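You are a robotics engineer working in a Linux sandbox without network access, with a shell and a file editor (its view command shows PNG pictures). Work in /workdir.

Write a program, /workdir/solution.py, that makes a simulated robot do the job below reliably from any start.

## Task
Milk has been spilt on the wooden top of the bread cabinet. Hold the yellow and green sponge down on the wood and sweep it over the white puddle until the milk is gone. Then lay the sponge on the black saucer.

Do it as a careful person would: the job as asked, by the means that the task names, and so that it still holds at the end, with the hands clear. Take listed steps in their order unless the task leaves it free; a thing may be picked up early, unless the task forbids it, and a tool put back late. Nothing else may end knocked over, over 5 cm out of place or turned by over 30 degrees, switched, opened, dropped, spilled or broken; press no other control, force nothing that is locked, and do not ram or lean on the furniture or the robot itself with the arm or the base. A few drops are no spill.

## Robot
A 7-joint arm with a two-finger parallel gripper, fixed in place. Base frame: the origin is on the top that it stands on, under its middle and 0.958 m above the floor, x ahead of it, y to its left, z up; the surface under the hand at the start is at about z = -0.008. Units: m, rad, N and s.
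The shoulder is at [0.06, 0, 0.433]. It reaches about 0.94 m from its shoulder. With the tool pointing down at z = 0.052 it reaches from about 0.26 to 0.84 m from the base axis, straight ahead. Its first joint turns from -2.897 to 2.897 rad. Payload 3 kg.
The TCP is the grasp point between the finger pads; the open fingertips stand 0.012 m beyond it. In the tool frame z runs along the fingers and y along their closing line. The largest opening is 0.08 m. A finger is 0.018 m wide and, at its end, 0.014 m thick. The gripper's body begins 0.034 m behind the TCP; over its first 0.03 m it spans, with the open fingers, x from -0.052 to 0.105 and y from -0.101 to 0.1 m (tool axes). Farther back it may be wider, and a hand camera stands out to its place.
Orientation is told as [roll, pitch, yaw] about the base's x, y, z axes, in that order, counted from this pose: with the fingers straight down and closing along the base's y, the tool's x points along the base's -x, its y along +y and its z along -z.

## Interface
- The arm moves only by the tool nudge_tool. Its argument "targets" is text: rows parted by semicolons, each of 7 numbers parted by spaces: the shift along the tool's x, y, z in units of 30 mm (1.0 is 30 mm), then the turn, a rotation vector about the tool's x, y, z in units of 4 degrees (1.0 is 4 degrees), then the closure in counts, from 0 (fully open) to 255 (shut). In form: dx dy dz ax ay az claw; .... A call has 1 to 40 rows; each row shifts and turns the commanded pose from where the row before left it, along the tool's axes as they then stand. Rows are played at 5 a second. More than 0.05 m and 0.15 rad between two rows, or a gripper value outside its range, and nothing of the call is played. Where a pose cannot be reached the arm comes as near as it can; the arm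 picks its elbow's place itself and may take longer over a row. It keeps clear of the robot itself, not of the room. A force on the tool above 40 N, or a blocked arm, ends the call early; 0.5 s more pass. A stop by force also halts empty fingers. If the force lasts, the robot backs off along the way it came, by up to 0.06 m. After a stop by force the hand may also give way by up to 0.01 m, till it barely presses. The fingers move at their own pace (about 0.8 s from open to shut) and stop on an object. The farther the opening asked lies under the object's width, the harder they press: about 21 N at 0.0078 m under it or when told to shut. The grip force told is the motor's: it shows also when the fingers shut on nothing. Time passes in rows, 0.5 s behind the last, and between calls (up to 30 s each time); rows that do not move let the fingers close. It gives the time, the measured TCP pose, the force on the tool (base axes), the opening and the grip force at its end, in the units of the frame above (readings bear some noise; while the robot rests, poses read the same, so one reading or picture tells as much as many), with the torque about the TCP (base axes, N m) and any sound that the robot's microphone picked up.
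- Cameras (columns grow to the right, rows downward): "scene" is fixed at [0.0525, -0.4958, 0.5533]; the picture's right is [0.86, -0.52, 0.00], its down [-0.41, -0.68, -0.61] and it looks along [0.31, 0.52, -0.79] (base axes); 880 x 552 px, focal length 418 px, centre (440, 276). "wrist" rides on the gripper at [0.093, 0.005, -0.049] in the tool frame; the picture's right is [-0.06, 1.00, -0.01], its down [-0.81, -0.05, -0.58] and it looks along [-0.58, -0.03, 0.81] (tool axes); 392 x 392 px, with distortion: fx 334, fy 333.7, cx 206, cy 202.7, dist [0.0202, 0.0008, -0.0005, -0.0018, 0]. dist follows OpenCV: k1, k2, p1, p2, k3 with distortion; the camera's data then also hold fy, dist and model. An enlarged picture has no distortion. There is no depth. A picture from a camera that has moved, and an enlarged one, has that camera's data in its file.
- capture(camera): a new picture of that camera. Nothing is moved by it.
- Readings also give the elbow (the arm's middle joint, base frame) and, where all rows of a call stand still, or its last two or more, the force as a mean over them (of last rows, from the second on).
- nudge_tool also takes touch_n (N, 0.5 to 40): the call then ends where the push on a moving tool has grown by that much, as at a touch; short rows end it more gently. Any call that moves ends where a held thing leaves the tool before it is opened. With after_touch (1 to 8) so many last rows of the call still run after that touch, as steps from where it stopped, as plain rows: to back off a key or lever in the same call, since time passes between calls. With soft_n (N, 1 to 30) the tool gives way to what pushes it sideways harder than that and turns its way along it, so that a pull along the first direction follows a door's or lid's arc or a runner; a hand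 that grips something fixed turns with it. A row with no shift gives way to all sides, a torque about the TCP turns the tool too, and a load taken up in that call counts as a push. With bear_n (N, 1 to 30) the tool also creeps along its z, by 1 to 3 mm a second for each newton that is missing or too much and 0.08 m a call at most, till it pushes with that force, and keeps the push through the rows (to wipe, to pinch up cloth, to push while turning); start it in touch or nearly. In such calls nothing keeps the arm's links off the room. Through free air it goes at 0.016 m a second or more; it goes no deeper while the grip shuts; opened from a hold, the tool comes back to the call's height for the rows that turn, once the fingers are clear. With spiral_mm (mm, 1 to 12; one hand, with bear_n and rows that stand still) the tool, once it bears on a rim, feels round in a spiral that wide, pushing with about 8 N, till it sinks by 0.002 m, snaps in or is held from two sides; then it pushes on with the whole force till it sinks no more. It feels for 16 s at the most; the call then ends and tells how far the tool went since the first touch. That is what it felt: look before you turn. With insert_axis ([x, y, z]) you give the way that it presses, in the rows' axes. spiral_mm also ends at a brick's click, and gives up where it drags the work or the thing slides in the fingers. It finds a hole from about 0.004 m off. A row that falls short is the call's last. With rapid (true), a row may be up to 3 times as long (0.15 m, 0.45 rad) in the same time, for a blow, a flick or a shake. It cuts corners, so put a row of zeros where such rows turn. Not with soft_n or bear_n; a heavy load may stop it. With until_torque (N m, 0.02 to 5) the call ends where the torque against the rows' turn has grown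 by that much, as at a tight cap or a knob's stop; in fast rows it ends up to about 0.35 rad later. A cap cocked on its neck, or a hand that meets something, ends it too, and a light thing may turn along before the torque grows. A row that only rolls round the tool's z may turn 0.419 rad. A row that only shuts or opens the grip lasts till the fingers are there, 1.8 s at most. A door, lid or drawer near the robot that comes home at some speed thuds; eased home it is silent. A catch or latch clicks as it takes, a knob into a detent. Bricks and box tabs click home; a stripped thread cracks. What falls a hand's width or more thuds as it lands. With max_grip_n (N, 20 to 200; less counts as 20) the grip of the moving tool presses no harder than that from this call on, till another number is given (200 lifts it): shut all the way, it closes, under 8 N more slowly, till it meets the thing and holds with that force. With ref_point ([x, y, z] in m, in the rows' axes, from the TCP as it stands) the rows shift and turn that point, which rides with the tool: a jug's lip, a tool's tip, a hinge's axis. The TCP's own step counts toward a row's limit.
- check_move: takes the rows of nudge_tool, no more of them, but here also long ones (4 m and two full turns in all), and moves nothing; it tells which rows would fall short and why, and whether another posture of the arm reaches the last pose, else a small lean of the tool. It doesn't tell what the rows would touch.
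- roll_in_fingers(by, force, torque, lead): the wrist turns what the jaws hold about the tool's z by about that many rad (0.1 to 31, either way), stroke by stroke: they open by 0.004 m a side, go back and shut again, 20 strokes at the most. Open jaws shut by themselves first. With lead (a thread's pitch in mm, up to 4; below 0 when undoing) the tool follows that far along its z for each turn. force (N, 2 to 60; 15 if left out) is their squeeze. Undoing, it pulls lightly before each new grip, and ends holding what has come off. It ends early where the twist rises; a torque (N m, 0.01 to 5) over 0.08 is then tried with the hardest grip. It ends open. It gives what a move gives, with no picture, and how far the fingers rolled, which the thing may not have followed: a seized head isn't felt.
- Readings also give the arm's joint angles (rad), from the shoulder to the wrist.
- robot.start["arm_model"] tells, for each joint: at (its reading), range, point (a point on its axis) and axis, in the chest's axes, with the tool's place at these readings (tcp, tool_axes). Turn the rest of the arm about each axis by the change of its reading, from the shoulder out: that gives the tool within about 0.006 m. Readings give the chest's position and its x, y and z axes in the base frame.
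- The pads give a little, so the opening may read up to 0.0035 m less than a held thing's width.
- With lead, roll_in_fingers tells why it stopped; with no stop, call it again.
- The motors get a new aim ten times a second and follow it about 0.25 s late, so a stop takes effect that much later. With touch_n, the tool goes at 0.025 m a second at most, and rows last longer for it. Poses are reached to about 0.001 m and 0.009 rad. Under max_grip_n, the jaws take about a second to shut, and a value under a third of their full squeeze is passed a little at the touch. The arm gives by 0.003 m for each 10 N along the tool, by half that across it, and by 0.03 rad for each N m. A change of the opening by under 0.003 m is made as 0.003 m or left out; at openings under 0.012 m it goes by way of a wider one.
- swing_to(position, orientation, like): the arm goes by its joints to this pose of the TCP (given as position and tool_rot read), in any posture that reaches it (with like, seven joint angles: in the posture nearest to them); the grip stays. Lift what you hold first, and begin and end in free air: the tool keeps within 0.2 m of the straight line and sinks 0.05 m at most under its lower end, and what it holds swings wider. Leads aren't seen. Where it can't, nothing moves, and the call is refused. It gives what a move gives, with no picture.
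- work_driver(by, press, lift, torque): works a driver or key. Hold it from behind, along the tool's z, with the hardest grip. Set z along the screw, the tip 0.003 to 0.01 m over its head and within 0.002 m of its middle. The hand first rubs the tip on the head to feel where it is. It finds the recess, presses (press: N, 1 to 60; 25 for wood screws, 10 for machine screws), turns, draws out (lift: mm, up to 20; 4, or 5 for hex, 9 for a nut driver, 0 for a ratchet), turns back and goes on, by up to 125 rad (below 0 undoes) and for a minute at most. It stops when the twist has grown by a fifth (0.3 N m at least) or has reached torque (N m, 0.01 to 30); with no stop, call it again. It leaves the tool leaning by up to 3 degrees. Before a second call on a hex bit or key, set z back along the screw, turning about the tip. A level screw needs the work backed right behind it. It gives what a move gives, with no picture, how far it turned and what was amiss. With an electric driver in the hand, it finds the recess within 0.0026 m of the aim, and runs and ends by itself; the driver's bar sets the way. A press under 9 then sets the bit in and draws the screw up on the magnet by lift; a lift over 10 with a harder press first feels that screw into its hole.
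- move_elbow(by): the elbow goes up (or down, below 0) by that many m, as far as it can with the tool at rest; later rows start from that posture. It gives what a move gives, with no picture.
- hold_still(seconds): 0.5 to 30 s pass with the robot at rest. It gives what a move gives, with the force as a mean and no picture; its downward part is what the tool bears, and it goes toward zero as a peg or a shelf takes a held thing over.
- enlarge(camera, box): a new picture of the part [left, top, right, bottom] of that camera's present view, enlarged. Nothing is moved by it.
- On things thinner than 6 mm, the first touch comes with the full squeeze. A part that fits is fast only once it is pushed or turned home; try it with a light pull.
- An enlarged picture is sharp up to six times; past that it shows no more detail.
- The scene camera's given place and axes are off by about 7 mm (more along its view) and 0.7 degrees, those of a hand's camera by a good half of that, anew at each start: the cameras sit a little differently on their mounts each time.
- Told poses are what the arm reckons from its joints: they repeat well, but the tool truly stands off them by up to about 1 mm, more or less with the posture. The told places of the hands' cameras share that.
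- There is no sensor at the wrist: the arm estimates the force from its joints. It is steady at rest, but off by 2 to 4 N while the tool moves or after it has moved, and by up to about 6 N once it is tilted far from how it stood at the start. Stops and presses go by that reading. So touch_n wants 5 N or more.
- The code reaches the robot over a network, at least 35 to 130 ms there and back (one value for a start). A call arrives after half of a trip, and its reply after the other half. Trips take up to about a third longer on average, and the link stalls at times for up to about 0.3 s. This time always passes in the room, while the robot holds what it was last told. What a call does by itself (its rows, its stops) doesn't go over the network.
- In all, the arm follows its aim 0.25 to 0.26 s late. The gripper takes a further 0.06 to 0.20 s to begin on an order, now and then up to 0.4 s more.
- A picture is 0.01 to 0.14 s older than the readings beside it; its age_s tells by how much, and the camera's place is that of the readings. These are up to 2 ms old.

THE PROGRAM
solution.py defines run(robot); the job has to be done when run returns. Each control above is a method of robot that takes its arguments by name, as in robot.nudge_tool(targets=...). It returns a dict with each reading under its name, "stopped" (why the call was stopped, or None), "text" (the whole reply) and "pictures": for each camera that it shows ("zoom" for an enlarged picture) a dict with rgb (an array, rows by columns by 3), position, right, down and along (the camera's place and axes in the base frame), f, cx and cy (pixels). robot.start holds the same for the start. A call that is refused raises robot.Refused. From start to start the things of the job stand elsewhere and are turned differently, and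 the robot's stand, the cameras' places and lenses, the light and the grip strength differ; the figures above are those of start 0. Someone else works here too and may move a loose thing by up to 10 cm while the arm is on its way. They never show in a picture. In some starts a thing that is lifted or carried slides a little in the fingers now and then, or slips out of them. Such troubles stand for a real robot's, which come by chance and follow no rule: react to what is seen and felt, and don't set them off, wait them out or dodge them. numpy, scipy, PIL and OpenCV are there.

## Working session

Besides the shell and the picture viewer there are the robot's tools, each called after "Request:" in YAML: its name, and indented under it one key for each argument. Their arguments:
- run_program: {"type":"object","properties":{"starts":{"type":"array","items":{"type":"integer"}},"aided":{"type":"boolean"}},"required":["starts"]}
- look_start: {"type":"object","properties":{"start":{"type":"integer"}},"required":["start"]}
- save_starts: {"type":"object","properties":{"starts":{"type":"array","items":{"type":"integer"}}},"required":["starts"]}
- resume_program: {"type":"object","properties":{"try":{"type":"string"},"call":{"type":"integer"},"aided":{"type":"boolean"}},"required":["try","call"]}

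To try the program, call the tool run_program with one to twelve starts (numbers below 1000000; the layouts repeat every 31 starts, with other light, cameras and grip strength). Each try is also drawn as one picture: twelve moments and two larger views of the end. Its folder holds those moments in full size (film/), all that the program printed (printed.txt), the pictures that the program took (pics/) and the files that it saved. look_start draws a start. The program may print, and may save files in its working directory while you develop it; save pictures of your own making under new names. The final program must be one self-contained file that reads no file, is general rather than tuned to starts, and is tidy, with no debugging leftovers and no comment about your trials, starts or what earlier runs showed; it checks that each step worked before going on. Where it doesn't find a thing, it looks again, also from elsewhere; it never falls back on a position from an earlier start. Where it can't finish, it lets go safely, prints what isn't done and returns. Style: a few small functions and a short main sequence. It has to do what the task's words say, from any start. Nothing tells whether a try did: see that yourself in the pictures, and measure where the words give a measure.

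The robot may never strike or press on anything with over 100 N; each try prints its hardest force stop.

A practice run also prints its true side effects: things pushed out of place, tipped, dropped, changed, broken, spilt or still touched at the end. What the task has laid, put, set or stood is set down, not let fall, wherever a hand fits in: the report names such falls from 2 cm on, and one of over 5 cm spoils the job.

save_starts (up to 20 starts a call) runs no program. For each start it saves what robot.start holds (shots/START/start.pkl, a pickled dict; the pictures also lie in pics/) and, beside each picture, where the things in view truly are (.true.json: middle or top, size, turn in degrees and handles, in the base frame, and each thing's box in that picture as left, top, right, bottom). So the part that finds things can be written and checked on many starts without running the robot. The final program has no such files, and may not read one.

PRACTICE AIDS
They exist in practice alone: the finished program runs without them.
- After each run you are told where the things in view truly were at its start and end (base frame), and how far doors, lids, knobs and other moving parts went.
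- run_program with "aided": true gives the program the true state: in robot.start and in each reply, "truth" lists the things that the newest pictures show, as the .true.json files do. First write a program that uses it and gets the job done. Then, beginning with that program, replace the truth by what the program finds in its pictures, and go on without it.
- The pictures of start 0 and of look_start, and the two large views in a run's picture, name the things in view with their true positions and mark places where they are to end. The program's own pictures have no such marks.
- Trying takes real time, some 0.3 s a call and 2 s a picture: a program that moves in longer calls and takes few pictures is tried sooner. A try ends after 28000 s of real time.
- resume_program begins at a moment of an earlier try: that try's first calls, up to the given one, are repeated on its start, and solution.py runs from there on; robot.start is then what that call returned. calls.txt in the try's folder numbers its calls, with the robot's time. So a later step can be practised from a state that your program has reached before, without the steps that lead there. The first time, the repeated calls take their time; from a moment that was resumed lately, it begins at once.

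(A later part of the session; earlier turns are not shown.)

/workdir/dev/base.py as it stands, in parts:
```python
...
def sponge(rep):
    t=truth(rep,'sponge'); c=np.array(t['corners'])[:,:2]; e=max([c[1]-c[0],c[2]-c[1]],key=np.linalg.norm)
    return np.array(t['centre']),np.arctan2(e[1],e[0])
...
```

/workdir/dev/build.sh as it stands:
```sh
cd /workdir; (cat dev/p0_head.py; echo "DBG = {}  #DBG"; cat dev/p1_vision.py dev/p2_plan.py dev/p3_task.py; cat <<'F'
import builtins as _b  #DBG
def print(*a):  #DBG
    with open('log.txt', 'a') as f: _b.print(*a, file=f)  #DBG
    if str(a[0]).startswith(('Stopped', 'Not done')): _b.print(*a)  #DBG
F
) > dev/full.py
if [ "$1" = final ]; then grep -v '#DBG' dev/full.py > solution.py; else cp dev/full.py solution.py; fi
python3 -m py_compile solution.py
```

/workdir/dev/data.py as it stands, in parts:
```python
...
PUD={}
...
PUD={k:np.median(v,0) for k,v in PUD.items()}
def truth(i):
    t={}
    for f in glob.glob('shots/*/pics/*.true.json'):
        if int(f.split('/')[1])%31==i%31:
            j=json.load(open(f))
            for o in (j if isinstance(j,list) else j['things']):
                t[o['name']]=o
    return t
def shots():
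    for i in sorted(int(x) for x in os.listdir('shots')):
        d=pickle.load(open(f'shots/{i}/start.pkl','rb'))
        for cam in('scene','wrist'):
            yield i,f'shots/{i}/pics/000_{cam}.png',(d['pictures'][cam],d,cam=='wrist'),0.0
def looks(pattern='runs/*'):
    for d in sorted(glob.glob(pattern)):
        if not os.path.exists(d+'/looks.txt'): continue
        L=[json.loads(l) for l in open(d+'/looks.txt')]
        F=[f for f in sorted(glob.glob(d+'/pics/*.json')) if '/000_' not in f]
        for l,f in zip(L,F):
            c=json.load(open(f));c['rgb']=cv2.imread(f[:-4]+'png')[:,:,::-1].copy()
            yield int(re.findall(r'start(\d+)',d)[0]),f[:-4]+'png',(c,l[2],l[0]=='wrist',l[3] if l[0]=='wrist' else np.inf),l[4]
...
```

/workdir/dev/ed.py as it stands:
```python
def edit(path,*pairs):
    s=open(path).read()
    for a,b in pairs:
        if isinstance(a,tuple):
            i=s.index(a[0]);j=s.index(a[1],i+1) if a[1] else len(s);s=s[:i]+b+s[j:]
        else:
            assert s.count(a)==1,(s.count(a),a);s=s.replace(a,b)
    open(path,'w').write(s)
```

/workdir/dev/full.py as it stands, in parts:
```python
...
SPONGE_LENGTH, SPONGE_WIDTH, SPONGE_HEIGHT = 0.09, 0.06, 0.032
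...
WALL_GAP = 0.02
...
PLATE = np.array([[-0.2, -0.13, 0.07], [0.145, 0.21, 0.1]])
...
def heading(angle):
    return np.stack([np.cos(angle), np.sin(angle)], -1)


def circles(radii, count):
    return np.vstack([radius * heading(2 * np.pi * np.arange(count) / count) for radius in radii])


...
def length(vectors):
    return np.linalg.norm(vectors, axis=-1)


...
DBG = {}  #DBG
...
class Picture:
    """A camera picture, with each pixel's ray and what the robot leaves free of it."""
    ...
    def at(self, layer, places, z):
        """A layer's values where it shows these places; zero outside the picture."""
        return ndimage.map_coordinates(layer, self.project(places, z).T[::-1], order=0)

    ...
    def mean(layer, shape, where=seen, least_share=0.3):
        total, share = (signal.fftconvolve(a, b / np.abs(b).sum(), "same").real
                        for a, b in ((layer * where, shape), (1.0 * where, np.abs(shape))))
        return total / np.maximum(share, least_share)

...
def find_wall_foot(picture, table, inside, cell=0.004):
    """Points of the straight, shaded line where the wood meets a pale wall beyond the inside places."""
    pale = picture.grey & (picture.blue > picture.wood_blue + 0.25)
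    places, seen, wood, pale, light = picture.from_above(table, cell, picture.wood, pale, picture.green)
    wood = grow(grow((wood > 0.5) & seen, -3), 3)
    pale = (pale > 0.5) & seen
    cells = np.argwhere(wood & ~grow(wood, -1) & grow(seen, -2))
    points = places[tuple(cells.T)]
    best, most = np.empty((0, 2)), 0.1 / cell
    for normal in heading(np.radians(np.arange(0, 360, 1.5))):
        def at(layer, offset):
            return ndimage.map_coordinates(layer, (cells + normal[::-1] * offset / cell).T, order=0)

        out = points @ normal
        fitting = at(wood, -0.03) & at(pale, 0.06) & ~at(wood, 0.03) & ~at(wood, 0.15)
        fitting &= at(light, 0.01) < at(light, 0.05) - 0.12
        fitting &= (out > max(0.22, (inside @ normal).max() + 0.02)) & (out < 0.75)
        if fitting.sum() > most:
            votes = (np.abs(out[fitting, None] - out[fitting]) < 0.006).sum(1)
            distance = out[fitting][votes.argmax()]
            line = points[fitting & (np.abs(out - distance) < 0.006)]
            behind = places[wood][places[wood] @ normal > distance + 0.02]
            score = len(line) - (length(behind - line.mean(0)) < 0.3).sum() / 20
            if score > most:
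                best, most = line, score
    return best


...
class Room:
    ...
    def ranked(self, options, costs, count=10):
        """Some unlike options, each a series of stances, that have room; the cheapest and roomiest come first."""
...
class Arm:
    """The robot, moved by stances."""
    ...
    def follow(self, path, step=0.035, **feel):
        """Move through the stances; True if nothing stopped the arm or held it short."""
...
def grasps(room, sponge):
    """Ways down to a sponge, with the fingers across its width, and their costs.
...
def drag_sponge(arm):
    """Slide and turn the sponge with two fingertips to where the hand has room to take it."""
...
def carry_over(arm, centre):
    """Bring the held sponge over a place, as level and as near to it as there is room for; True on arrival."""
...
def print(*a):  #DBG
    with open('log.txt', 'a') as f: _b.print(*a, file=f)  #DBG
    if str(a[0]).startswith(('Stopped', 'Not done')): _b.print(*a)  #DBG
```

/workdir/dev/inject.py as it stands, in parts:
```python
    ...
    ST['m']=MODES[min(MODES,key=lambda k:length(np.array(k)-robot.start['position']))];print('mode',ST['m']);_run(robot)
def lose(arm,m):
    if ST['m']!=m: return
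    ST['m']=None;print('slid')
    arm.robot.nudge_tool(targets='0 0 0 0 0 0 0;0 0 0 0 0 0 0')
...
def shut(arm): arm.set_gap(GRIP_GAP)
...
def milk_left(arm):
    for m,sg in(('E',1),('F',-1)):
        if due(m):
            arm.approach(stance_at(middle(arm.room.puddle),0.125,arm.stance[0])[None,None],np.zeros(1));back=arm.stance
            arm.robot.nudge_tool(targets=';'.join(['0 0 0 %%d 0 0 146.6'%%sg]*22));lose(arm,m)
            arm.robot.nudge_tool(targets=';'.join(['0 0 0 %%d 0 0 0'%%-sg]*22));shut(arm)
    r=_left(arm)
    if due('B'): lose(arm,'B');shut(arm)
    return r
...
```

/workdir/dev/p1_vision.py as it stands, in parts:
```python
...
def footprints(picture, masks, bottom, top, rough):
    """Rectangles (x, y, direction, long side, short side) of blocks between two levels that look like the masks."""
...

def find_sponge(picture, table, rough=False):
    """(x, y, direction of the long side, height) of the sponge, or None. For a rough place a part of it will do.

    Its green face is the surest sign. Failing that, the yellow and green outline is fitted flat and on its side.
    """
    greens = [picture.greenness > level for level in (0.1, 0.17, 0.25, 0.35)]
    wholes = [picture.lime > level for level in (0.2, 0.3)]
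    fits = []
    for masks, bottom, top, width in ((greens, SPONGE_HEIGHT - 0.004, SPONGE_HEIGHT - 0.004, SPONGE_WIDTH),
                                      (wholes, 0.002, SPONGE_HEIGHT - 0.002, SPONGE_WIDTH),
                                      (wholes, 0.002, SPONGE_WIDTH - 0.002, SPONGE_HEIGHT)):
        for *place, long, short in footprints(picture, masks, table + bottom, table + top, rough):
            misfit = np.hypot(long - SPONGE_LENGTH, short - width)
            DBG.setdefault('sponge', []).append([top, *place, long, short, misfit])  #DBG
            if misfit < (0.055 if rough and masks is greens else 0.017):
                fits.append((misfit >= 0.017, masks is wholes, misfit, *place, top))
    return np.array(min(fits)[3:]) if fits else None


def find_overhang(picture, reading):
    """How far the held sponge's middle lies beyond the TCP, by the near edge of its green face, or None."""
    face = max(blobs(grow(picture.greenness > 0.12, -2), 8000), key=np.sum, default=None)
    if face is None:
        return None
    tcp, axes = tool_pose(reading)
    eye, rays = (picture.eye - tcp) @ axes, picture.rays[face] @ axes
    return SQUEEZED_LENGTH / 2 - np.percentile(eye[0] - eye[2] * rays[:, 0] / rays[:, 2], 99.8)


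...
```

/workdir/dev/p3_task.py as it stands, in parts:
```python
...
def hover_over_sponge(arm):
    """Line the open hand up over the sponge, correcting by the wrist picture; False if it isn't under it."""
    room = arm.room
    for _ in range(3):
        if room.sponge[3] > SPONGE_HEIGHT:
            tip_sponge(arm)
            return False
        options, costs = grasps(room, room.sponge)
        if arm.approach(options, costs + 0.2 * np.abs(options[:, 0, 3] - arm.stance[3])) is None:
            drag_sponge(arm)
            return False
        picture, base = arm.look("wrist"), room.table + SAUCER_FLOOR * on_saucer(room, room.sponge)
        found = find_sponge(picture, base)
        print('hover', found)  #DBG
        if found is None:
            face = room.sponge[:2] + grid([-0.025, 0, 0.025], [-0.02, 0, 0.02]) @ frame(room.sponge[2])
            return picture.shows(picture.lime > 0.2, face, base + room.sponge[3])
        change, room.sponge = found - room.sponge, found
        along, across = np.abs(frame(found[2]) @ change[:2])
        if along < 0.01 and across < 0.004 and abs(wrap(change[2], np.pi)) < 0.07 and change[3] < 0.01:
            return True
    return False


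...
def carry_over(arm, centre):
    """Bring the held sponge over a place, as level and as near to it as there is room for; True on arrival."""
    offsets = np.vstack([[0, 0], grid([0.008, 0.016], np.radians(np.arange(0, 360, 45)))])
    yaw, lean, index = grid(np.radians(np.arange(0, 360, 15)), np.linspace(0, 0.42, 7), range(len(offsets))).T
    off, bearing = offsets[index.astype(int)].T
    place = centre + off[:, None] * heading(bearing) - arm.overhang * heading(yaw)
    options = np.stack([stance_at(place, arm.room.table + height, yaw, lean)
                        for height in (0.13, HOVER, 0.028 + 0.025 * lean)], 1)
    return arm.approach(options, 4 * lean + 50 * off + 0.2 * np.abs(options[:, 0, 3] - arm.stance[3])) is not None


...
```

View /workdir/dev/t.png

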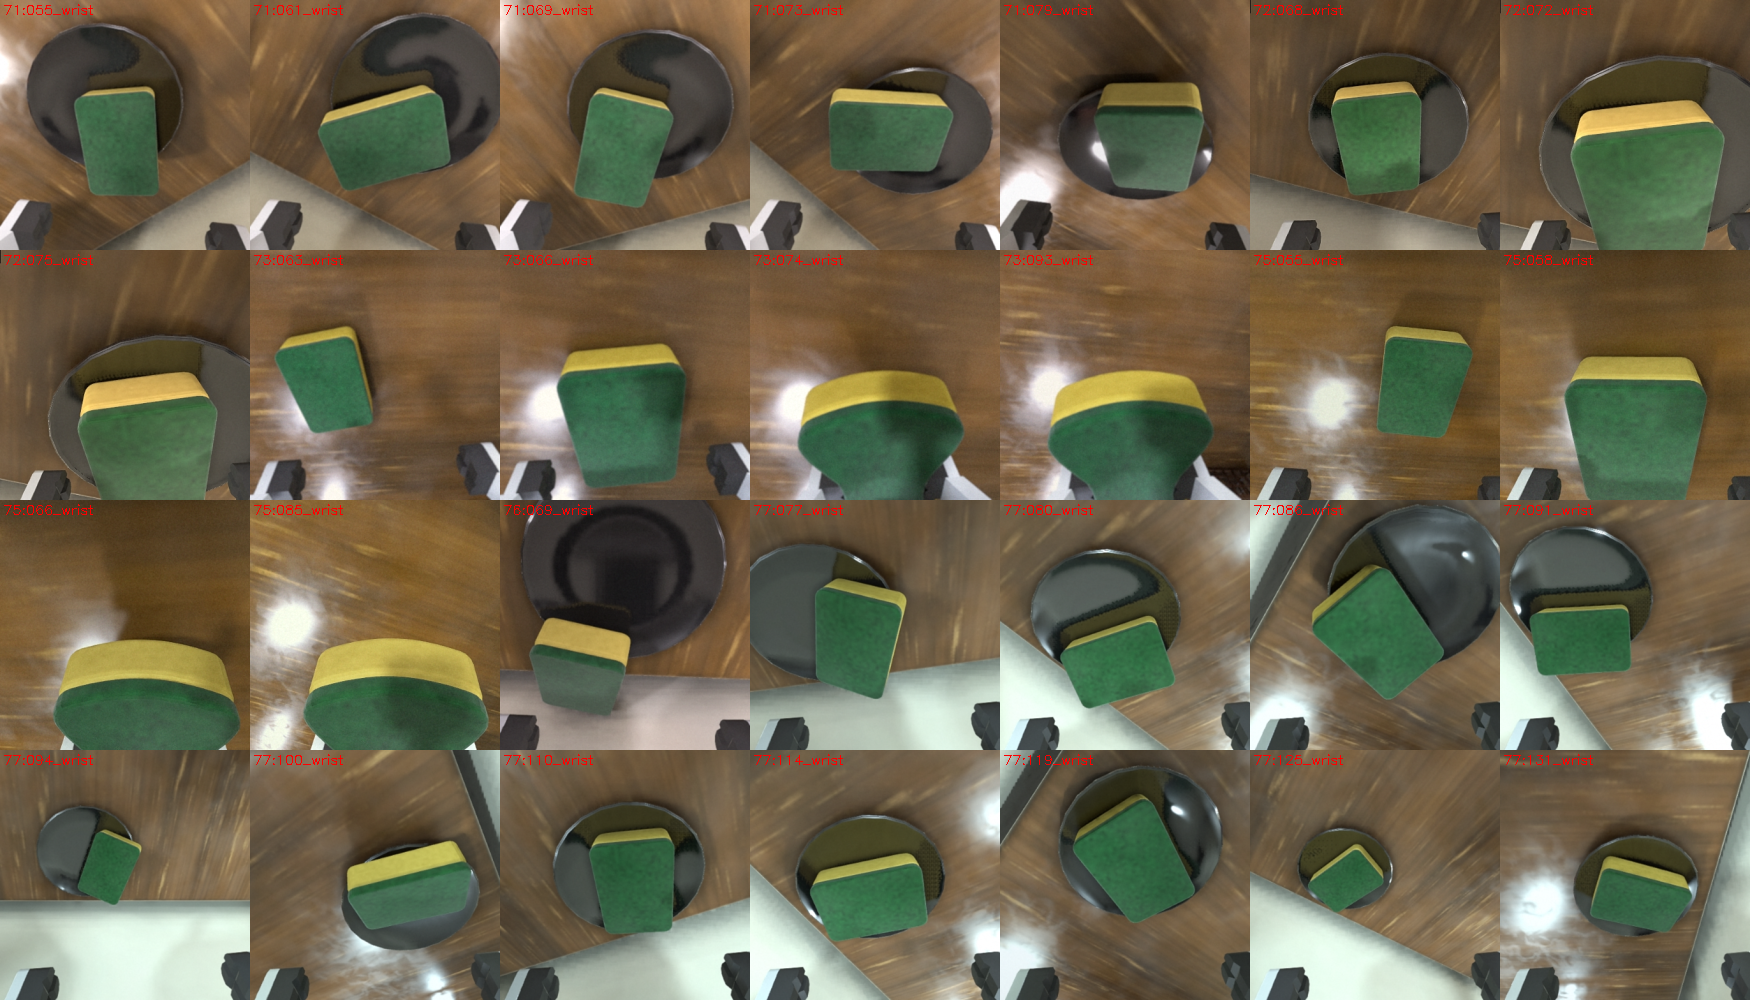

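```bash
cd /workdir && python3 - <<'E'
import sys;sys.path.insert(0,'dev')
from ed import edit
edit('dev/p1_vision.py',
(("def find_sponge","def find_overhang"),'''def find_sponge(picture, table, rough=False):
    """(x, y, direction of the long side, width seen from above) of the sponge, or None.

    Its green face, on the wood or raised by the saucer, is the surest sign. Failing that, its whole outline
    is fitted, lying flat or on its side. For a rough place a part of the green face will do.
    """
    greens = [picture.greenness > level for level in (0.1, 0.17, 0.25, 0.35)]
    wholes = [picture.lime > level for level in (0.2, 0.3)]
    face = SPONGE_HEIGHT - 0.004
    guesses = [(0, greens, face, face, SPONGE_WIDTH),
               (1, greens, face + 0.018, face + 0.018, SPONGE_WIDTH),
               (2, wholes, 0.002, SPONGE_HEIGHT - 0.002, SPONGE_WIDTH),
               (2, wholes, 0.002, SPONGE_WIDTH - 0.002, SPONGE_HEIGHT)]
    fits = []
    for doubt, masks, bottom, top, width in guesses:
        for *place, long, short in footprints(picture, masks, table + bottom, table + top, rough and masks is greens):
            misfit = np.hypot(long - SPONGE_LENGTH, short - width)
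            DBG.setdefault('sponge', []).append([top, *place, long, short, misfit])  #DBG
            if misfit < (0.055 if rough and doubt == 0 else 0.017):
                fits.append((misfit >= 0.017, doubt, misfit, *place, width))
    return np.array(min(fits)[3:]) if fits else None


'''))
edit('dev/p3_task.py',("if room.sponge[3] > SPONGE_HEIGHT:","if room.sponge[3] < SPONGE_WIDTH:"),
("base + room.sponge[3])","base + SPONGE_HEIGHT - 0.004)"),
("and change[3] < 0.01:","and not change[3]:"))
E
sh dev/build.sh; cat dev/tp.py; for d in runs/01[014]_*; do echo "${d##*start} $(grep '   wall' $d/log.txt | tail -1)"; done | sort -n | head -40
```

```text
import pickle,json,time,sys
exec(open('dev/full.py').read().split('import builtins')[0])
np.set_printoptions(precision=3,suppress=True,linewidth=200)
for i in map(int,sys.argv[1:]):
    d=pickle.load(open(f'shots/{i}/start.pkl','rb')); T={t['name']:t for t in json.load(open(f'shots/{i}/pics/000_scene.true.json'))['things']}
    class R: start=d
    arm=Arm(R);glance(arm);room=arm.room
    room.walls=[(*w[:3],w[3]*.01+.012) for w in room.walls]
    c=np.array(T['sponge']['corners'])[:,:2]; e=max([c[1]-c[0],c[2]-c[1]],key=np.linalg.norm)
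    room.sponge=np.r_[T['sponge']['centre'][:2],np.arctan2(e[1],e[0])];room.saucer=np.array(T['saucer']['centre'][:2]);room.table=T['saucer']['foot_top_z'][0]
    o,cs=grasps(room,room.sponge);r=room.ranked(o,cs)
    s='%d start %.3f grasp %.3f %s'%(i,room.clearance(arm.stance)[0],room.clearance(o)[0].min(1).max() if len(o) else -1,r[0][0][3:] if r else None)
    yaw,lean=grid(np.radians(np.arange(0,360,15)),[0,.07,.14,.21]).T
    o=np.stack([stance_at(room.saucer,room.table+h,yaw,lean) for h in(HOVER,.028)],1);f=room.clearance(o)[0].min(1)
    s+=' place %.3f %s'%(f.max(),o[f.argmax(),0,3:])
    if not r:
        def ap(o,c):
            global s
            r=room.ranked(o,c);s+=' DRAG %d/%d '%(len(r),len(o))+(str((r[0][1],r[0][-1],room.clearance(r[0])[0].min())) if r else '')
        arm.approach=ap;t=time.time()
        try: drag_sponge(arm)
        except Unfinished: s+=' %.1fs'%(time.time()-t)
    print(s)
4    wall [-0.025  1.   ] 0.46913452426301105 2
5    wall [-0.766  0.643] 0.2884014155456728 1
7    wall [-0.12   0.993] 0.45705098438570885 2
9    wall [0.641 0.767] 0.47034635790680185 3
10    wall [0.632 0.775] 0.4942735979925407 3
11    wall [0.114 0.993] 0.4786819918233342 3
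13    wall [0.071 0.997] 0.48034027942612306 3
14    wall [-0.008  1.   ] 0.48156323080739466 6
15    wall [0.061 0.998] 0.4800044084719741 4
17    wall [0.733 0.681] 0.4384544722159836 2
18    wall [0.044 0.999] 0.4627896579337476 3
19    wall [0.999 0.05 ] 0.40475753619893806 3
31    wall [0.994 0.11 ] 0.44773996419970635 4
32    wall [0.995 0.099] 0.47987103918184404 4
33    wall [0.77  0.638] 0.4885735403571913 4
34    wall [-0.724  0.689] 0.32226076625788824 2
35    wall [-0.023  1.   ] 0.45741672692968155 5
36    wall [ 0.806 -0.592] 0.365992963782081 2
36    wall [-0.748  0.664] 0.30386588766649325 2
37    wall [0.749 0.663] 0.46146818448841115 3
38    wall [-0.125  0.992] 0.4590348272728566 2
39    wall [-0.015  1.   ] 0.47633924181081067 3
39    wall [-0.015  1.   ] 0.48121581398625835 5
40    wall [0.652 0.759] 0.4790172675830633 4
41    wall [0.636 0.772] 0.5009590174070266 3
42    wall [0.075 0.997] 0.4764570636759554 5
43    wall [0.734 0.679] 0.4650878263937583 4
44    wall [0.051 0.999] 0.4587935728805363 1
45    wall [0.012 1.   ] 0.4947204146520737 4
46    wall [0.08  0.997] 0.4722139032912906 4
47    wall [0.997 0.079] 0.4116534494777642 4
48    wall [0.723 0.691] 0.42544102101576464 1
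49    wall [0.059 0.998] 0.48492022281708735 4
50    wall [0.998 0.057] 0.40862858711116096 2
62    wall [0.995 0.104] 0.46543113744294845 1
63    wall [0.993 0.114] 0.4882253156574879 4
```

```bash
cd /workdir && cat > dev/tw.py <<'E'
exec(open('dev/data.py').read())
W={}
for d in sorted(glob.glob('runs/01[046]_*')+glob.glob('runs/011_start3[1-57]')):
    m=re.findall(r'   wall \[([^\]]*)\] (\S+)',open(d+'/log.txt').read())
    if m: W[int(d.split('start')[1])%31]=(np.array(m[-1][0].split(),float),float(m[-1][1]))
pickle.dump(W,open('dev/walls.pkl','wb'))
T=[];seen={}
for i,f,a,table in itertools.chain(shots(),looks('runs/01[146]*')):
    s=pickle.load(open(f'shots/{i}/start.pkl','rb'));inside=np.array([s['pictures']['scene']['position'][:2],s['position'][:2]])
    p=Picture(*a)
    if p.eye[2]<0.14: continue
    foot=find_wall_foot(p,table,inside)
    if 'shots' in f: seen[i]=seen.get(i,0)+len(foot)
    if not len(foot): continue
    m=foot.mean(0);n=np.linalg.svd(foot-m,full_matrices=False)[2][1];n*=np.sign(n@m)
    x=[len(foot),n@m,np.median(p.at(p.warmth,foot+0.05*n,table))/p.wood_warmth,np.median(p.at(p.green,foot+0.05*n,table)-p.at(p.green,foot+0.012*n,table)),n@(m-p.eye[:2]),n@m-W[i%31][1]]
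    if n@W[i%31][0]<0.99 or abs(x[-1])>0.06: print(f,n,np.array(x))
    else: T.append(x)
print(len(T),np.percentile(T,[0,2,10,50,90,98,100],axis=0));print('no wall at start',[i for i in seen if not seen[i]])
E
timeout 570 python3 dev/tw.py
```

```text
shots/80/pics/000_scene.png [0.041 0.999] [144.      0.408   0.373   0.241   1.042  -0.077]
runs/011_start34/pics/031_wrist.png [ 0.503 -0.865] [28.     0.316  0.276  0.758  0.031 -0.007]
runs/011_start36/pics/024_wrist.png [ 0.806 -0.592] [54.     0.361  0.14   0.495 -0.081  0.057]
runs/016_start76/pics/069_wrist.png [0.182 0.983] [35.     0.54   0.121  0.299  0.141  0.051]
runs/016_start77/pics/131_wrist.png [-0.008  1.   ] [33.     0.414  0.004  0.802  0.082 -0.067]
222 [[ 26.      0.297  -0.245   0.147   0.062  -0.059]
 [ 28.42    0.31   -0.107   0.19    0.105  -0.036]
 [ 42.1     0.387   0.007   0.225   0.141  -0.02 ]
 [ 93.      0.465   0.179   0.377   0.325  -0.006]
 [203.9     0.485   0.304   0.96    0.972   0.01 ]
 [217.22    0.496   0.355   1.125   1.102   0.026]
 [243.      0.52    0.443   1.293   1.128   0.055]]
no wall at start [79]
```

```bash
cd /workdir && python3 - <<'E'
import sys;sys.path.insert(0,'dev')
from ed import edit
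edit('dev/p1_vision.py',("fitting &= (out > max(0.22, (inside @ normal).max() + 0.02)) & (out < 0.75)",
"fitting &= (out > max(0.22, (inside @ normal).max() + 0.02, picture.eye[:2] @ normal + 0.09)) & (out < 0.75)"))
E
sh dev/build.sh; cat > dev/tp2.py <<'E'
exec(open('dev/data.py').read())
exec(open('dev/full.py').read().split('import builtins')[0])
W=pickle.load(open('dev/walls.pkl','rb'));rng=np.random.default_rng(1)
N=[0,0,0,0,0]
for i in range(20):
    d=pickle.load(open(f'shots/{i}/start.pkl','rb'));T=truth(i)
    class R: start=d
    arm=Arm(R);room=arm.room;n,dist=W[i]
    room.walls=[(1,n,n*dist,WALL_GAP)];room.puddle=PUD[i]+circles([0.04],12);room.table=T['saucer']['foot_top_z'][0]
    c=np.array(T['sponge']['corners'])[:,:2]; e=max([c[1]-c[0],c[2]-c[1]],key=np.linalg.norm)
    sp=np.r_[T['sponge']['centre'][:2],np.arctan2(e[1],e[0]),0.06];sa=np.array(T['saucer']['centre'][:2])
    def plate(p): return length(np.maximum(np.abs(p-PLATE.mean(0)[:2])-np.ptp(PLATE,axis=0)[:2]/2,0))
    got=[]
    def ap(o,c):
        got.append(len(room.ranked(o,c,1)))
    arm.approach=ap
    for a in rng.uniform(0,6.28)+np.arange(6)*1.047:
        p=sa+0.09*heading(a)
        if plate(p)>0.06 and p@n<dist-0.085 and length(p-PUD[i])>0.11:
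            carry_over(arm,p);N[0]+=1
            if not got[-1]: N[1]+=1;print(i,'saucer',p,'plate %.3f wall %.3f'%(plate(p),dist-p@n),flush=True)
        p=sp[:2]+0.09*heading(a)
        if plate(p)>0.05 and p@n<dist-0.06 and length(p-sa)>0.125:
            room.sponge=np.r_[p,sp[2:]];room.saucer=sa;N[2]+=1
            if not room.ranked(*grasps(room,room.sponge),1):
                N[3]+=1;got.append(0)
                try: drag_sponge(arm)
                except Unfinished: pass
                if not got[-1]: N[4]+=1;print(i,'sponge',p,'plate %.3f wall %.3f'%(plate(p),dist-p@n),flush=True)
print(N)
E
timeout 570 python3 dev/tp2.py
```

```text
0 saucer [0.215 0.045] plate 0.070 wall 0.247
2 sponge [-0.045  0.307] plate 0.097 wall 0.328
16 saucer [ 0.216 -0.093] plate 0.071 wall 0.204
17 saucer [0.215 0.063] plate 0.070 wall 0.226
[87, 3, 85, 14, 1]
```

```bash
cd /workdir && python3 - <<'E'
import sys;sys.path.insert(0,'dev')
from ed import edit
edit('dev/p3_task.py',("np.linspace(0, 0.42, 7)","np.linspace(0, 0.7, 11)"))
edit('dev/inject.py',("""lose(arm,m)
            arm.robot.nudge_tool(targets=';'.join(['0 0 0 %%d 0 0 0'""","""lose(arm,m)
            arm.robot.nudge_tool(targets='0 0 -3 0 0 0 0;0 0 0 0 0 0 0',rapid=True)
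            arm.robot.nudge_tool(targets=';'.join(['0 0 0 %%d 0 0 0'"""),
("""%%-sg]*22));shut(arm)""","""%%-sg]*22));shut(arm);arm.follow(back)"""))
E
python3 dev/inject.py 73:E 75:F 69:F 68:E 77:H 79:N 80:N 95:N 64:N 70:N
```

```text
(no output)
```

Request:
run_program:
  starts: [73,75,69,68,77,79,80,95,64,70]

```text
start 73: the program ran to its end; ended at 167 s after 98 calls; force stops 0; side effects: none; picture: runs/017_start73/film.png
truly, at the start (base frame, m): sponge middle [0.201, 0.348, 0.016]; saucer middle [0.487, 0.319, 0.011], turned -32.0 degrees
truly, at the end (base frame, m): sponge middle [0.488, 0.322, 0.027]; saucer middle [0.487, 0.319, 0.011], turned -32.0 degrees
truly, parts that move: utensil drawer slides from 0 (shut) to 340 (open) mm: 0 at the start, 0 to 0 on the way, 0 at the end

start 75: the program ran to its end; ended at 153 s after 90 calls; force stops 0; side effects: none; picture: runs/017_start75/film.png
truly, at the start (base frame, m): sponge middle [0.389, -0.085, 0.01]; saucer middle [0.328, 0.222, 0.005], turned 9.0 degrees; bread roll middle [0.836, 0.189, 0.021]
truly, at the end (base frame, m): sponge middle [0.325, 0.226, 0.021]; saucer middle [0.328, 0.222, 0.005], turned 9.0 degrees
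truly, parts that move: utensil drawer slides from 0 (shut) to 340 (open) mm: 35.5 at the start, 35.5 to 35.5 on the way, 35.5 at the end

start 69: the program ran to its end; ended at 292 s after 211 calls; force stops 0; side effects: none; picture: runs/017_start69/film.png
truly, at the start (base frame, m): sponge middle [0.308, 0.024, 0.013]; saucer middle [0.502, 0.344, 0.008], turned -63.0 degrees
truly, at the end (base frame, m): sponge middle [0.499, 0.347, 0.025]; saucer middle [0.502, 0.344, 0.008], turned -63.0 degrees
truly, parts that move: utensil drawer slides from 0 (shut) to 340 (open) mm: 52.3 at the start, 52.3 to 52.3 on the way, 52.3 at the end; order pad drawer slides from 0 (shut) to 340 (open) mm: 0 at the start, 0 to 0 on the way, 0 at the end
Stopped: the saucer was not found.
Not done: laying the sponge on the saucer.

start 68: the program ran to its end; ended at 161 s after 96 calls; force stops 0; side effects: none; picture: runs/017_start68/film.png
truly, at the start (base frame, m): sponge middle [0.255, -0.147, 0.011]; saucer middle [0.468, -0.13, 0.006], turned -161.0 degrees
truly, at the end (base frame, m): sponge middle [0.472, -0.129, 0.023]; saucer middle [0.468, -0.13, 0.006], turned -161.0 degrees
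truly, parts that move: utensil drawer slides from 0 (shut) to 340 (open) mm: 51 at the start, 51 to 51 on the way, 51 at the end; order pad drawer slides from 0 (shut) to 340 (open) mm: 0 at the start, 0 to 0 on the way, 0 at the end

start 77: the program ran to its end; ended at 163 s after 108 calls; force stops 0; side effects: none; picture: runs/017_start77/film.png
truly, at the start (base frame, m): sponge middle [0.076, 0.311, 0.012]; saucer middle [0.429, 0.351, 0.006], turned -148.0 degrees
truly, at the end (base frame, m): sponge middle [0.442, 0.323, 0.025]; saucer middle [0.448, 0.334, 0.006], turned -147.0 degrees; bread roll middle [0.828, 0.192, 0.023]
truly, parts that move: utensil drawer slides from 0 (shut) to 340 (open) mm: 0 at the start, 0 to 0 on the way, 0 at the end

start 79: the program ran to its end; ended at 155 s after 87 calls; force stops 0; side effects: none; picture: runs/017_start79/film.png
truly, at the start (base frame, m): sponge middle [0.015, -0.216, 0.01]; saucer middle [0.223, 0.153, 0.005], turned -55.0 degrees; bread roll middle [0.594, -0.5, 0.021]
truly, at the end (base frame, m): sponge middle [0.313, -0.283, 0.01]; saucer middle [0.223, 0.153, 0.005], turned -55.0 degrees; bread roll middle [0.594, -0.5, 0.021]
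truly, parts that move: utensil drawer slides from 0 (shut) to 340 (open) mm: 0 at the start, 0 to 0 on the way, 0 at the end; order pad drawer slides from 0 (shut) to 340 (open) mm: 0 at the start, 0 to 0 on the way, 0 at the end
Stopped: the hand has no room at the saucer.
Not done: laying the sponge on the saucer.

start 80: the program ran to its end; ended at 134 s after 87 calls; force stops 0; side effects: none; picture: runs/017_start80/film.png
truly, at the start (base frame, m): sponge middle [0.206, 0.223, 0.01]; saucer middle [0.392, 0.332, 0.004], turned -93.0 degrees
truly, at the end (base frame, m): sponge middle [0.394, 0.327, 0.021]; saucer middle [0.392, 0.332, 0.004], turned -93.0 degrees
truly, parts that move: order pad drawer slides from 0 (shut) to 340 (open) mm: 0 at the start, 0 to 0 on the way, 0 at the end

start 95: the program ran to its end; ended at 125 s after 82 calls; force stops 0; side effects: none; picture: runs/017_start95/film.png
truly, at the start (base frame, m): sponge middle [0.044, 0.294, 0.009]; saucer middle [0.304, 0.137, 0.004], turned -20.0 degrees
truly, at the end (base frame, m): sponge middle [0.305, 0.136, 0.02]; saucer middle [0.304, 0.137, 0.004], turned -19.0 degrees

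start 64: the program ran to its end; ended at 147 s after 96 calls; force stops 0; side effects: none; picture: runs/017_start64/film.png
truly, at the start (base frame, m): saucer middle [0.304, 0.137, 0.004], turned -20.0 degrees
truly, at the end (base frame, m): sponge middle [0.301, 0.136, 0.02]; saucer middle [0.304, 0.137, 0.004], turned -20.0 degrees

start 70: the program ran to its end; ended at 78 s after 51 calls; force stops 0; side effects: none; picture: runs/017_start70/film.png
truly, at the start (base frame, m): sponge middle [0.28, 0.054, 0.007]; saucer middle [0.145, 0.316, 0.002], turned 131.0 degrees
truly, at the end (base frame, m): sponge middle [0.147, 0.322, 0.019]; saucer middle [0.145, 0.316, 0.002], turned 131.0 degrees
truly, parts that move: utensil drawer slides from 0 (shut) to 340 (open) mm: 0 at the start, 0 to 0 on the way, 0 at the end; order pad drawer slides from 0 (shut) to 340 (open) mm: 0 at the start, 0 to 0 on the way, 0 at the end
```

```bash
cd /workdir && cat runs/017_start79/log.txt | head -80; cat runs/017_start79/printed.txt | tail -20; python3 dev/sum.py 017
```

```text
mode N
   route [-1.243  0.494  0.208  1.243  0.001] [-1.18   0.332  0.245  1.383  0.   ] firm 0.140 0.024 0.024 loose 1.000 True
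  t8 5 {'touch_n': 12} [-1.181  0.332  0.245  1.378 -0.001] F [-0.3, -0.4, -0.5] g 0.08 0.1 q [-1.2 -0.3 -0.   2.9 -0.   0.5 -1.4]  []
   wall [0.721 0.693] 0.3969203233719092 1
locate puddle [ 0.306 -0.29 ] -> [ 0.307 -0.274] 
clutter 0 inf
   route [-1.181  0.332  0.245  1.378 -0.001] [-2.128  0.261  0.173  1.29   0.316] firm 0.025 0.022 0.024 loose 1.000 True
  t11 10 {} [-2.127  0.263  0.172  1.295  0.32 ] F [0.0, -0.2, 0.2] g 0.08 0.0 q [-1.6 -0.  -0.5  2.9 -0.   0.6 -1.3]  []
   wall [0.721 0.693] 0.3969203233719092 1
locate saucer [ 0.002 -0.226] -> None [ 0.351 -0.012 -0.21   0.385  0.955  0.721]
   route [-2.127  0.263  0.172  1.295  0.32 ] [-1.987  0.32   0.178  2.775  0.107] firm 0.027 0.027 0.037 loose 1.000 True
  t14 8 {} [-2.056  0.29   0.174  2.017  0.22 ] F [0.1, 0.7, 0.0] g 0.08 0.2 q [-1.6 -0.  -0.5  2.9 -0.   0.5 -2. ]  []
  t17 8 {} [-1.986  0.319  0.179  2.777  0.107] F [-1.6, 1.8, -0.9] g 0.08 0.0 q [-1.5  0.  -0.5  2.9  0.   0.3 -2.8]  []
   wall [0.721 0.693] 0.3969203233719092 1
locate saucer [-0.012 -0.21 ] -> None [ 0.301 -0.02  -0.218  0.395  0.874  0.817]
   route [-1.986  0.319  0.179  2.777  0.107] [-1.707  0.359  0.138  3.355  0.388] firm 0.037 0.033 0.033 loose 1.000 True
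  t20 9 {} [-1.708  0.359  0.138  3.359  0.387] F [-1.5, 0.2, -0.4] g 0.08 0.2 q [-1.4  0.3 -0.2  2.6  0.1  0.7 -3.5]  []
   wall [0.721 0.693] 0.3969203233719092 1
locate saucer [-0.012 -0.21 ] -> None [ 0.264  0.012 -0.236  0.309  0.924  0.772]
   route [-1.708  0.359  0.138  3.359  0.387] [-1.798  0.405  0.284  3.402  0.087] firm 0.032 0.024 0.024 loose 1.000 True
  t22 5 {} [-1.798  0.405  0.285  3.403  0.087] F [1.1, 1.2, -1.0] g 0.08 0.0 q [-1.5 -0.1 -0.3  2.6 -0.1  0.7 -3.3]  []
   wall [0.721 0.693] 0.3969203233719092 1
locate saucer [-0.012 -0.21 ] -> None [ 0.363 -0.004 -0.226  0.405  0.947  0.89 ]
   route [-1.798  0.405  0.285  3.403  0.087] [-2.318  0.384  0.168  2.387  0.472] firm 0.023 0.023 0.135 loose 1.000 True
  t27 15 {} [-2.318  0.384  0.167  2.38   0.47 ] F [0.6, -1.0, 0.4] g 0.08 0.1 q [-1.7  0.3 -0.6  2.4  0.2  0.9 -2.6]  []
   wall [0.721 0.693] 0.3969203233719092 1
locate saucer [-0.004 -0.226] -> None [ 0.132 -0.006 -0.204  0.328  0.897  0.64 ]
   route [-2.318  0.384  0.167  2.38   0.47 ] [-2.254  0.332  0.31   2.467  0.   ] firm 0.135 0.038 0.038 loose 1.000 True
  t29 5 {} [-2.255  0.331  0.311  2.47  -0.004] F [-2.0, 0.6, -1.2] g 0.08 0.1 q [-1.8 -0.5 -0.5  2.9 -0.4  0.8 -2.2]  []
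   wall [0.724 0.69 ] 0.3993314317916786 2
locate saucer [-0.004 -0.226] -> None [ 0.306  0.026 -0.218  0.307  0.998  0.988]
   route [-2.255  0.331  0.311  2.47  -0.004] [0.315 0.241 0.161 1.72  0.312] firm 0.037 0.006 0.006 loose 1.000 True
   straighten t32 [-2.255 -0.48   0.     2.902  0.     0.716 -2.47 ] [-2.187, -0.483, -0.079, 2.902, -0.054, 0.716, -2.429] None
  t38 22 {} [0.323 0.241 0.162 1.72  0.308] F [-0.6, 0.9, -0.4] g 0.08 0.2 q [-0.8 -0.1  1.2  3.   0.2  0.5 -1.8]  []
   wall [0.724 0.69 ] 0.3993314317916786 2
locate saucer [0.208 0.134] -> [0.232 0.146] [0.855 0.232 0.146 0.891 0.979 0.687]
   route [0.323 0.241 0.162 1.72  0.308] [-1.936  0.26   0.113  1.82   0.274] firm 0.005 0.005 0.031 loose 1.000 True
  t43 20 {} [-1.943  0.26   0.113  1.82   0.271] F [-0.3, 0.7, -0.2] g 0.08 0.1 q [-2.   0.2  0.1  2.9 -0.1  0.3 -1.8]  []
   wall [0.724 0.69 ] 0.3993314317916786 2
locate sponge [ 0.011 -0.222] -> [ 0.005 -0.219  1.923  0.06 ] 
   no approach 54 0
   route [-1.943  0.26   0.113  1.82   0.271] [-1.854  0.222  0.065 -0.535  0.4  ] firm 0.030 0.030 0.030 loose 1.000 True
  t48 11 {} [-1.898  0.24   0.089  0.672  0.339] F [-1.1, 0.1, -0.3] g 0.08 0.0 q [-1.7  0.3 -0.1  2.9  0.2  0.2 -0.8]  []
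  t50 11 {} [-1.856  0.221  0.065 -0.538  0.398] F [-1.8, -0.1, 0.4] g 0.08 0.1 q [-1.5  0.5 -0.2  2.8  0.6  0.3  0.1]  []
drag [-1.854  0.222  0.038 -0.535  0.4  ] [-1.671  0.247  0.038 -0.718  0.4  ]
  gap 0.03 0.03 0.1 [-2.1, 0.8, 0.3]
  t57 17 {'touch_n': 12} [-1.857  0.223  0.034 -0.535  0.393] F [-0.6, -1.1, 5.3] g 0.03 0.1 q [-1.6  0.6 -0.1  2.8  0.7  0.2  0. ] stopped in row 15: the force on the tool changed by as much  []
  t59 8 {} [-1.675  0.246  0.034 -0.714  0.408] F [-6.3, 4.9, 8.4] g 0.0292 0.1 q [-1.3  0.6 -0.2  2.7  0.6  0.3  0.3]  []
  t60 3 {} [-1.666  0.246  0.068 -0.719  0.406] F [-0.4, -1.2, -0.9] g 0.03 0.1 q [-1.2  0.5 -0.3  2.8  0.6  0.3  0.3]  []
  gap 0.08 0.08 0.0 [-0.5, -0.2, -1.5]
   route [-1.669  0.247  0.068 -0.717  0.409] [-1.603  0.26   0.113 -0.361  0.228] firm 0.062 0.022 0.022 loose 1.000 True
   straighten t65 [-1.669  0.439  0.     2.814  0.     0.297  0.717] [-1.628, 0.44, -0.023, 2.813, 0.033, 0.298, 0.698] None
  t67 5 {} [-1.605  0.259  0.113 -0.359  0.226] F [-1.0, 1.5, -1.0] g 0.08 0.0 q [-1.7  0.2  0.   3.  -0.1  0.2  0.4]  []
   wall [0.724 0.69 ] 0.3993314317916786 2
locate sponge [ 0.042 -0.252] -> [ 0.051 -0.242  1.922  0.06 ] 
   route [-1.605  0.259  0.113 -0.359  0.226] [-1.617  0.237  0.06   0.397  0.06 ] firm 0.021 0.008 0.008 loose 1.000 True
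  t70 8 {} [-1.615  0.237  0.06   0.394  0.06 ] F [-0.5, -0.7, 0.3] g 0.08 0.1 q [-1.5  0.6 -0.2  3.  -0.4 -0.4 -0.1]  []
hover [ 0.047 -0.238  1.923  0.06 ]
  t72 7 {'touch_n': 9} [-1.614  0.237  0.033  0.39   0.063] F [-1.2, -0.7, 0.5] g 0.08 0.1 q [-1.5  0.7 -0.2  2.9 -0.3 -0.4 -0.1]  []
  t77 41 {'touch_n': 9} [-1.613  0.237  0.007  0.39   0.058] F [0.2, 1.2, 1.3] g 0.08 0.0 q [-1.4  0.8 -0.2  2.9 -0.3 -0.5 -0.1] stopped in row 24: the force on the tool changed by as much  []
touch 0.0075 [-0.07, 0.01, -0.03]
  t78 1 {} [-1.613  0.237  0.018  0.39   0.061] F [-0.8, 0.1, -0.4] g 0.08 0.0 q [-1.4  0.8 -0.2  2.9 -0.3 -0.5 -0.1]  []
  gap 0.034 0.0356 8.5 [-0.4, 0.3, 2.4]
  t82 3 {} [-1.613  0.237  0.055  0.389  0.061] F [-0.3, 0.9, -0.6] g 0.0356 8.5 q [-1.5  0.6 -0.2  3.  -0.4 -0.4 -0.1]  []
   held 0.0006031106103003489
overhang 0.0006031106103003489 -0.1339086836699457
   route [-1.613  0.237  0.055  0.389  0.061] [-0.975  0.372  0.055  0.102  0.   ] firm 0.005 0.005 0.089 loose 1.000 True
   straighten t84 [-1.613  0.585  0.     2.978  0.    -0.36  -0.389] [-1.6, 0.586, -0.023, 2.976, -0.042, -0.36, -0.356] None
  t87 10 {} [-0.973  0.371  0.055  0.102 -0.004] F [0.1, 0.3, 0.1] g 0.0356 7.9 q [-1.   0.6  0.   2.7  0.1 -0.1 -0.2]  []
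wipe [-0.975  0.372  0.018  0.102  0.   ] [0.052 1.   ]
  t88 2 {} [-0.975  0.371  0.031  0.104 -0.004] F [1.4, 0.9, -0.2] g 0.0356 8.8 q [-1.   0.7  0.   2.6  0.1 -0.2 -0.2]  []
  t90 16 {'touch_n': 5} [-0.974  0.372  0.018  0.103 -0.004] F [0.7, 0.2, 2.2] g 0.0356 8.6 q [-1.   0.7  0.   2.6  0.1 -0.2 -0.2] stopped in row 9: the force on the tool changed by as much a []
  t94 17 {'bear_n': 5} [-0.971  0.371  0.016  0.102  0.005] F [2.6, 2.5, 4.6] g 0.0356 8.8 q [-1.   0.7  0.   2.6  0.1 -0.2 -0.2]  []
  t98 18 {'bear_n': 5} [-0.976  0.359  0.016  0.1   -0.001] F [2.1, 3.1, 5.5] g 0.0356 9.0 q [-1.   0.7  0.   2.6  0.1 -0.2 -0.2]  []
  t103 19 {'bear_n': 5} [-0.973  0.384  0.015  0.099 -0.002] F [2.7, 3.1, 5.6] g 0.0356 9.0 q [-1.   0.7  0.   2.6  0.1 -0.2 -0.2]  []
  t107 18 {'bear_n': 5} [-0.973  0.372  0.015  0.099 -0.002] F [3.2, 4.8, 5.7] g 0.036 9.3 q [-1.   0.7  0.   2.6  0.1 -0.2 -0.2]  []
  t111 18 {'bear_n': 5} [-0.979  0.359  0.016  0.106 -0.   ] F [4.2, 2.9, 5.3] g 0.0356 9.1 q [-1.   0.7  0.   2.6  0.1 -0.2 -0.2]  []
  t116 19 {'bear_n': 5} [-0.971  0.383  0.016  0.098  0.004] F [4.5, 4.7, 5.0] g 0.0356 9.2 q [-1.   0.7  0.   2.6  0.1 -0.1 -0.2]  []
  t117 3 {} [-0.976  0.383  0.054  0.103  0.004] F [-1.1, 0.4, -1.9] g 0.0356 8.0 q [-1.   0.6  0.   2.6  0.1 -0.1 -0.2]  []
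   route [-0.976  0.383  0.054  0.103  0.004] [-0.816  0.394  0.203  0.104  0.023] firm 0.087 0.087 0.092 loose 1.000 True
Stopped: the hand has no room at the saucer.
Not done: laying the sponge on the saucer.
64 pu sa(0.91) sp h h T6 o10 W(l0.05 f0.008 c1.) FORCE d428 d0 sa(0.87) sa(0.85)
68 pu sa(0.93) sp h T12 o3 W(l0. f0.052 c0.068) LEFT SLID DROPPED sp! sp h T9 o2 W(l0. f0.052 c0.068) d0 sa(0.81) sa(0.87)
69 pu sa(0.88) sp h T10 o3 W(l0. f0.052 c0.068) SLID DROPPED sp! sp TOPPLE sp h h T11 o6 LEFT W(l0. f0.052 c0.068) d0 sa(0.88) sa!(0.17) sa!(0.27) NOAP sa!(0.37) NOAP sa!(0.37) sa!(0.12) NOAP sa!(0.13) NOAP sa!(0.12) sa!(0.13) sa!(0.24) sa!(0.04) sa!(0.14) sa!(0.16)
70 pu sa(0.83) sp h T7 o1 W(l0. f0.052 c0.043) LEFT d0 sa(0.81) sa(0.88)
73 pu! pu sa(0.89) sp h T12 o-1 W(l0. f0.052 c0.063) SLID DROPPED sp! sp h T12 o2 W(l0. f0.052 c0.064) d0 sa(0.90) sa(0.88)
75 pu sa(0.82) sp h T6 o5 W(l0. f0.052 c0.068) SLID DROPPED sp h T12 o5 W(l0. f0.052 c0.068) d0 sa(0.89) sa(0.88)
77 pu sa(0.91) sp h h T8 o10 W(l0. f0.052 c1.) d0 sa(0.92) SLID DROPPED sp! sp! sp! sp! sp h T21 o26 sa(0.92) sa(0.92)
79 pu sa!(0.35) sa!(0.30) sa!(0.26) sa!(0.36) sa!(0.13) sa!(0.31) sa(0.85) sp NOAP DRAG sp h T8 o1 W(l0. f0.052 c1.) d0 sa(0.83) NOAP NOAP
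80 pu sa(0.90) sp chk chk chk chk chk chk NOAP DRAG sp h h T6 o10 W(l0. f0.052 c1.) d0 sa(0.86) sa(0.91)
95 pu! pu! nr nr nr nr nr nr nr nr nr nr NOAP pu! nr nr nr nr nr nr nr nr nr nr NOAP pu! pu sa(0.83) sp h T6 o3 W(l0.1 f0.016 c1.) FORCE d705 d0 sa(0.86) sa(0.84)
```

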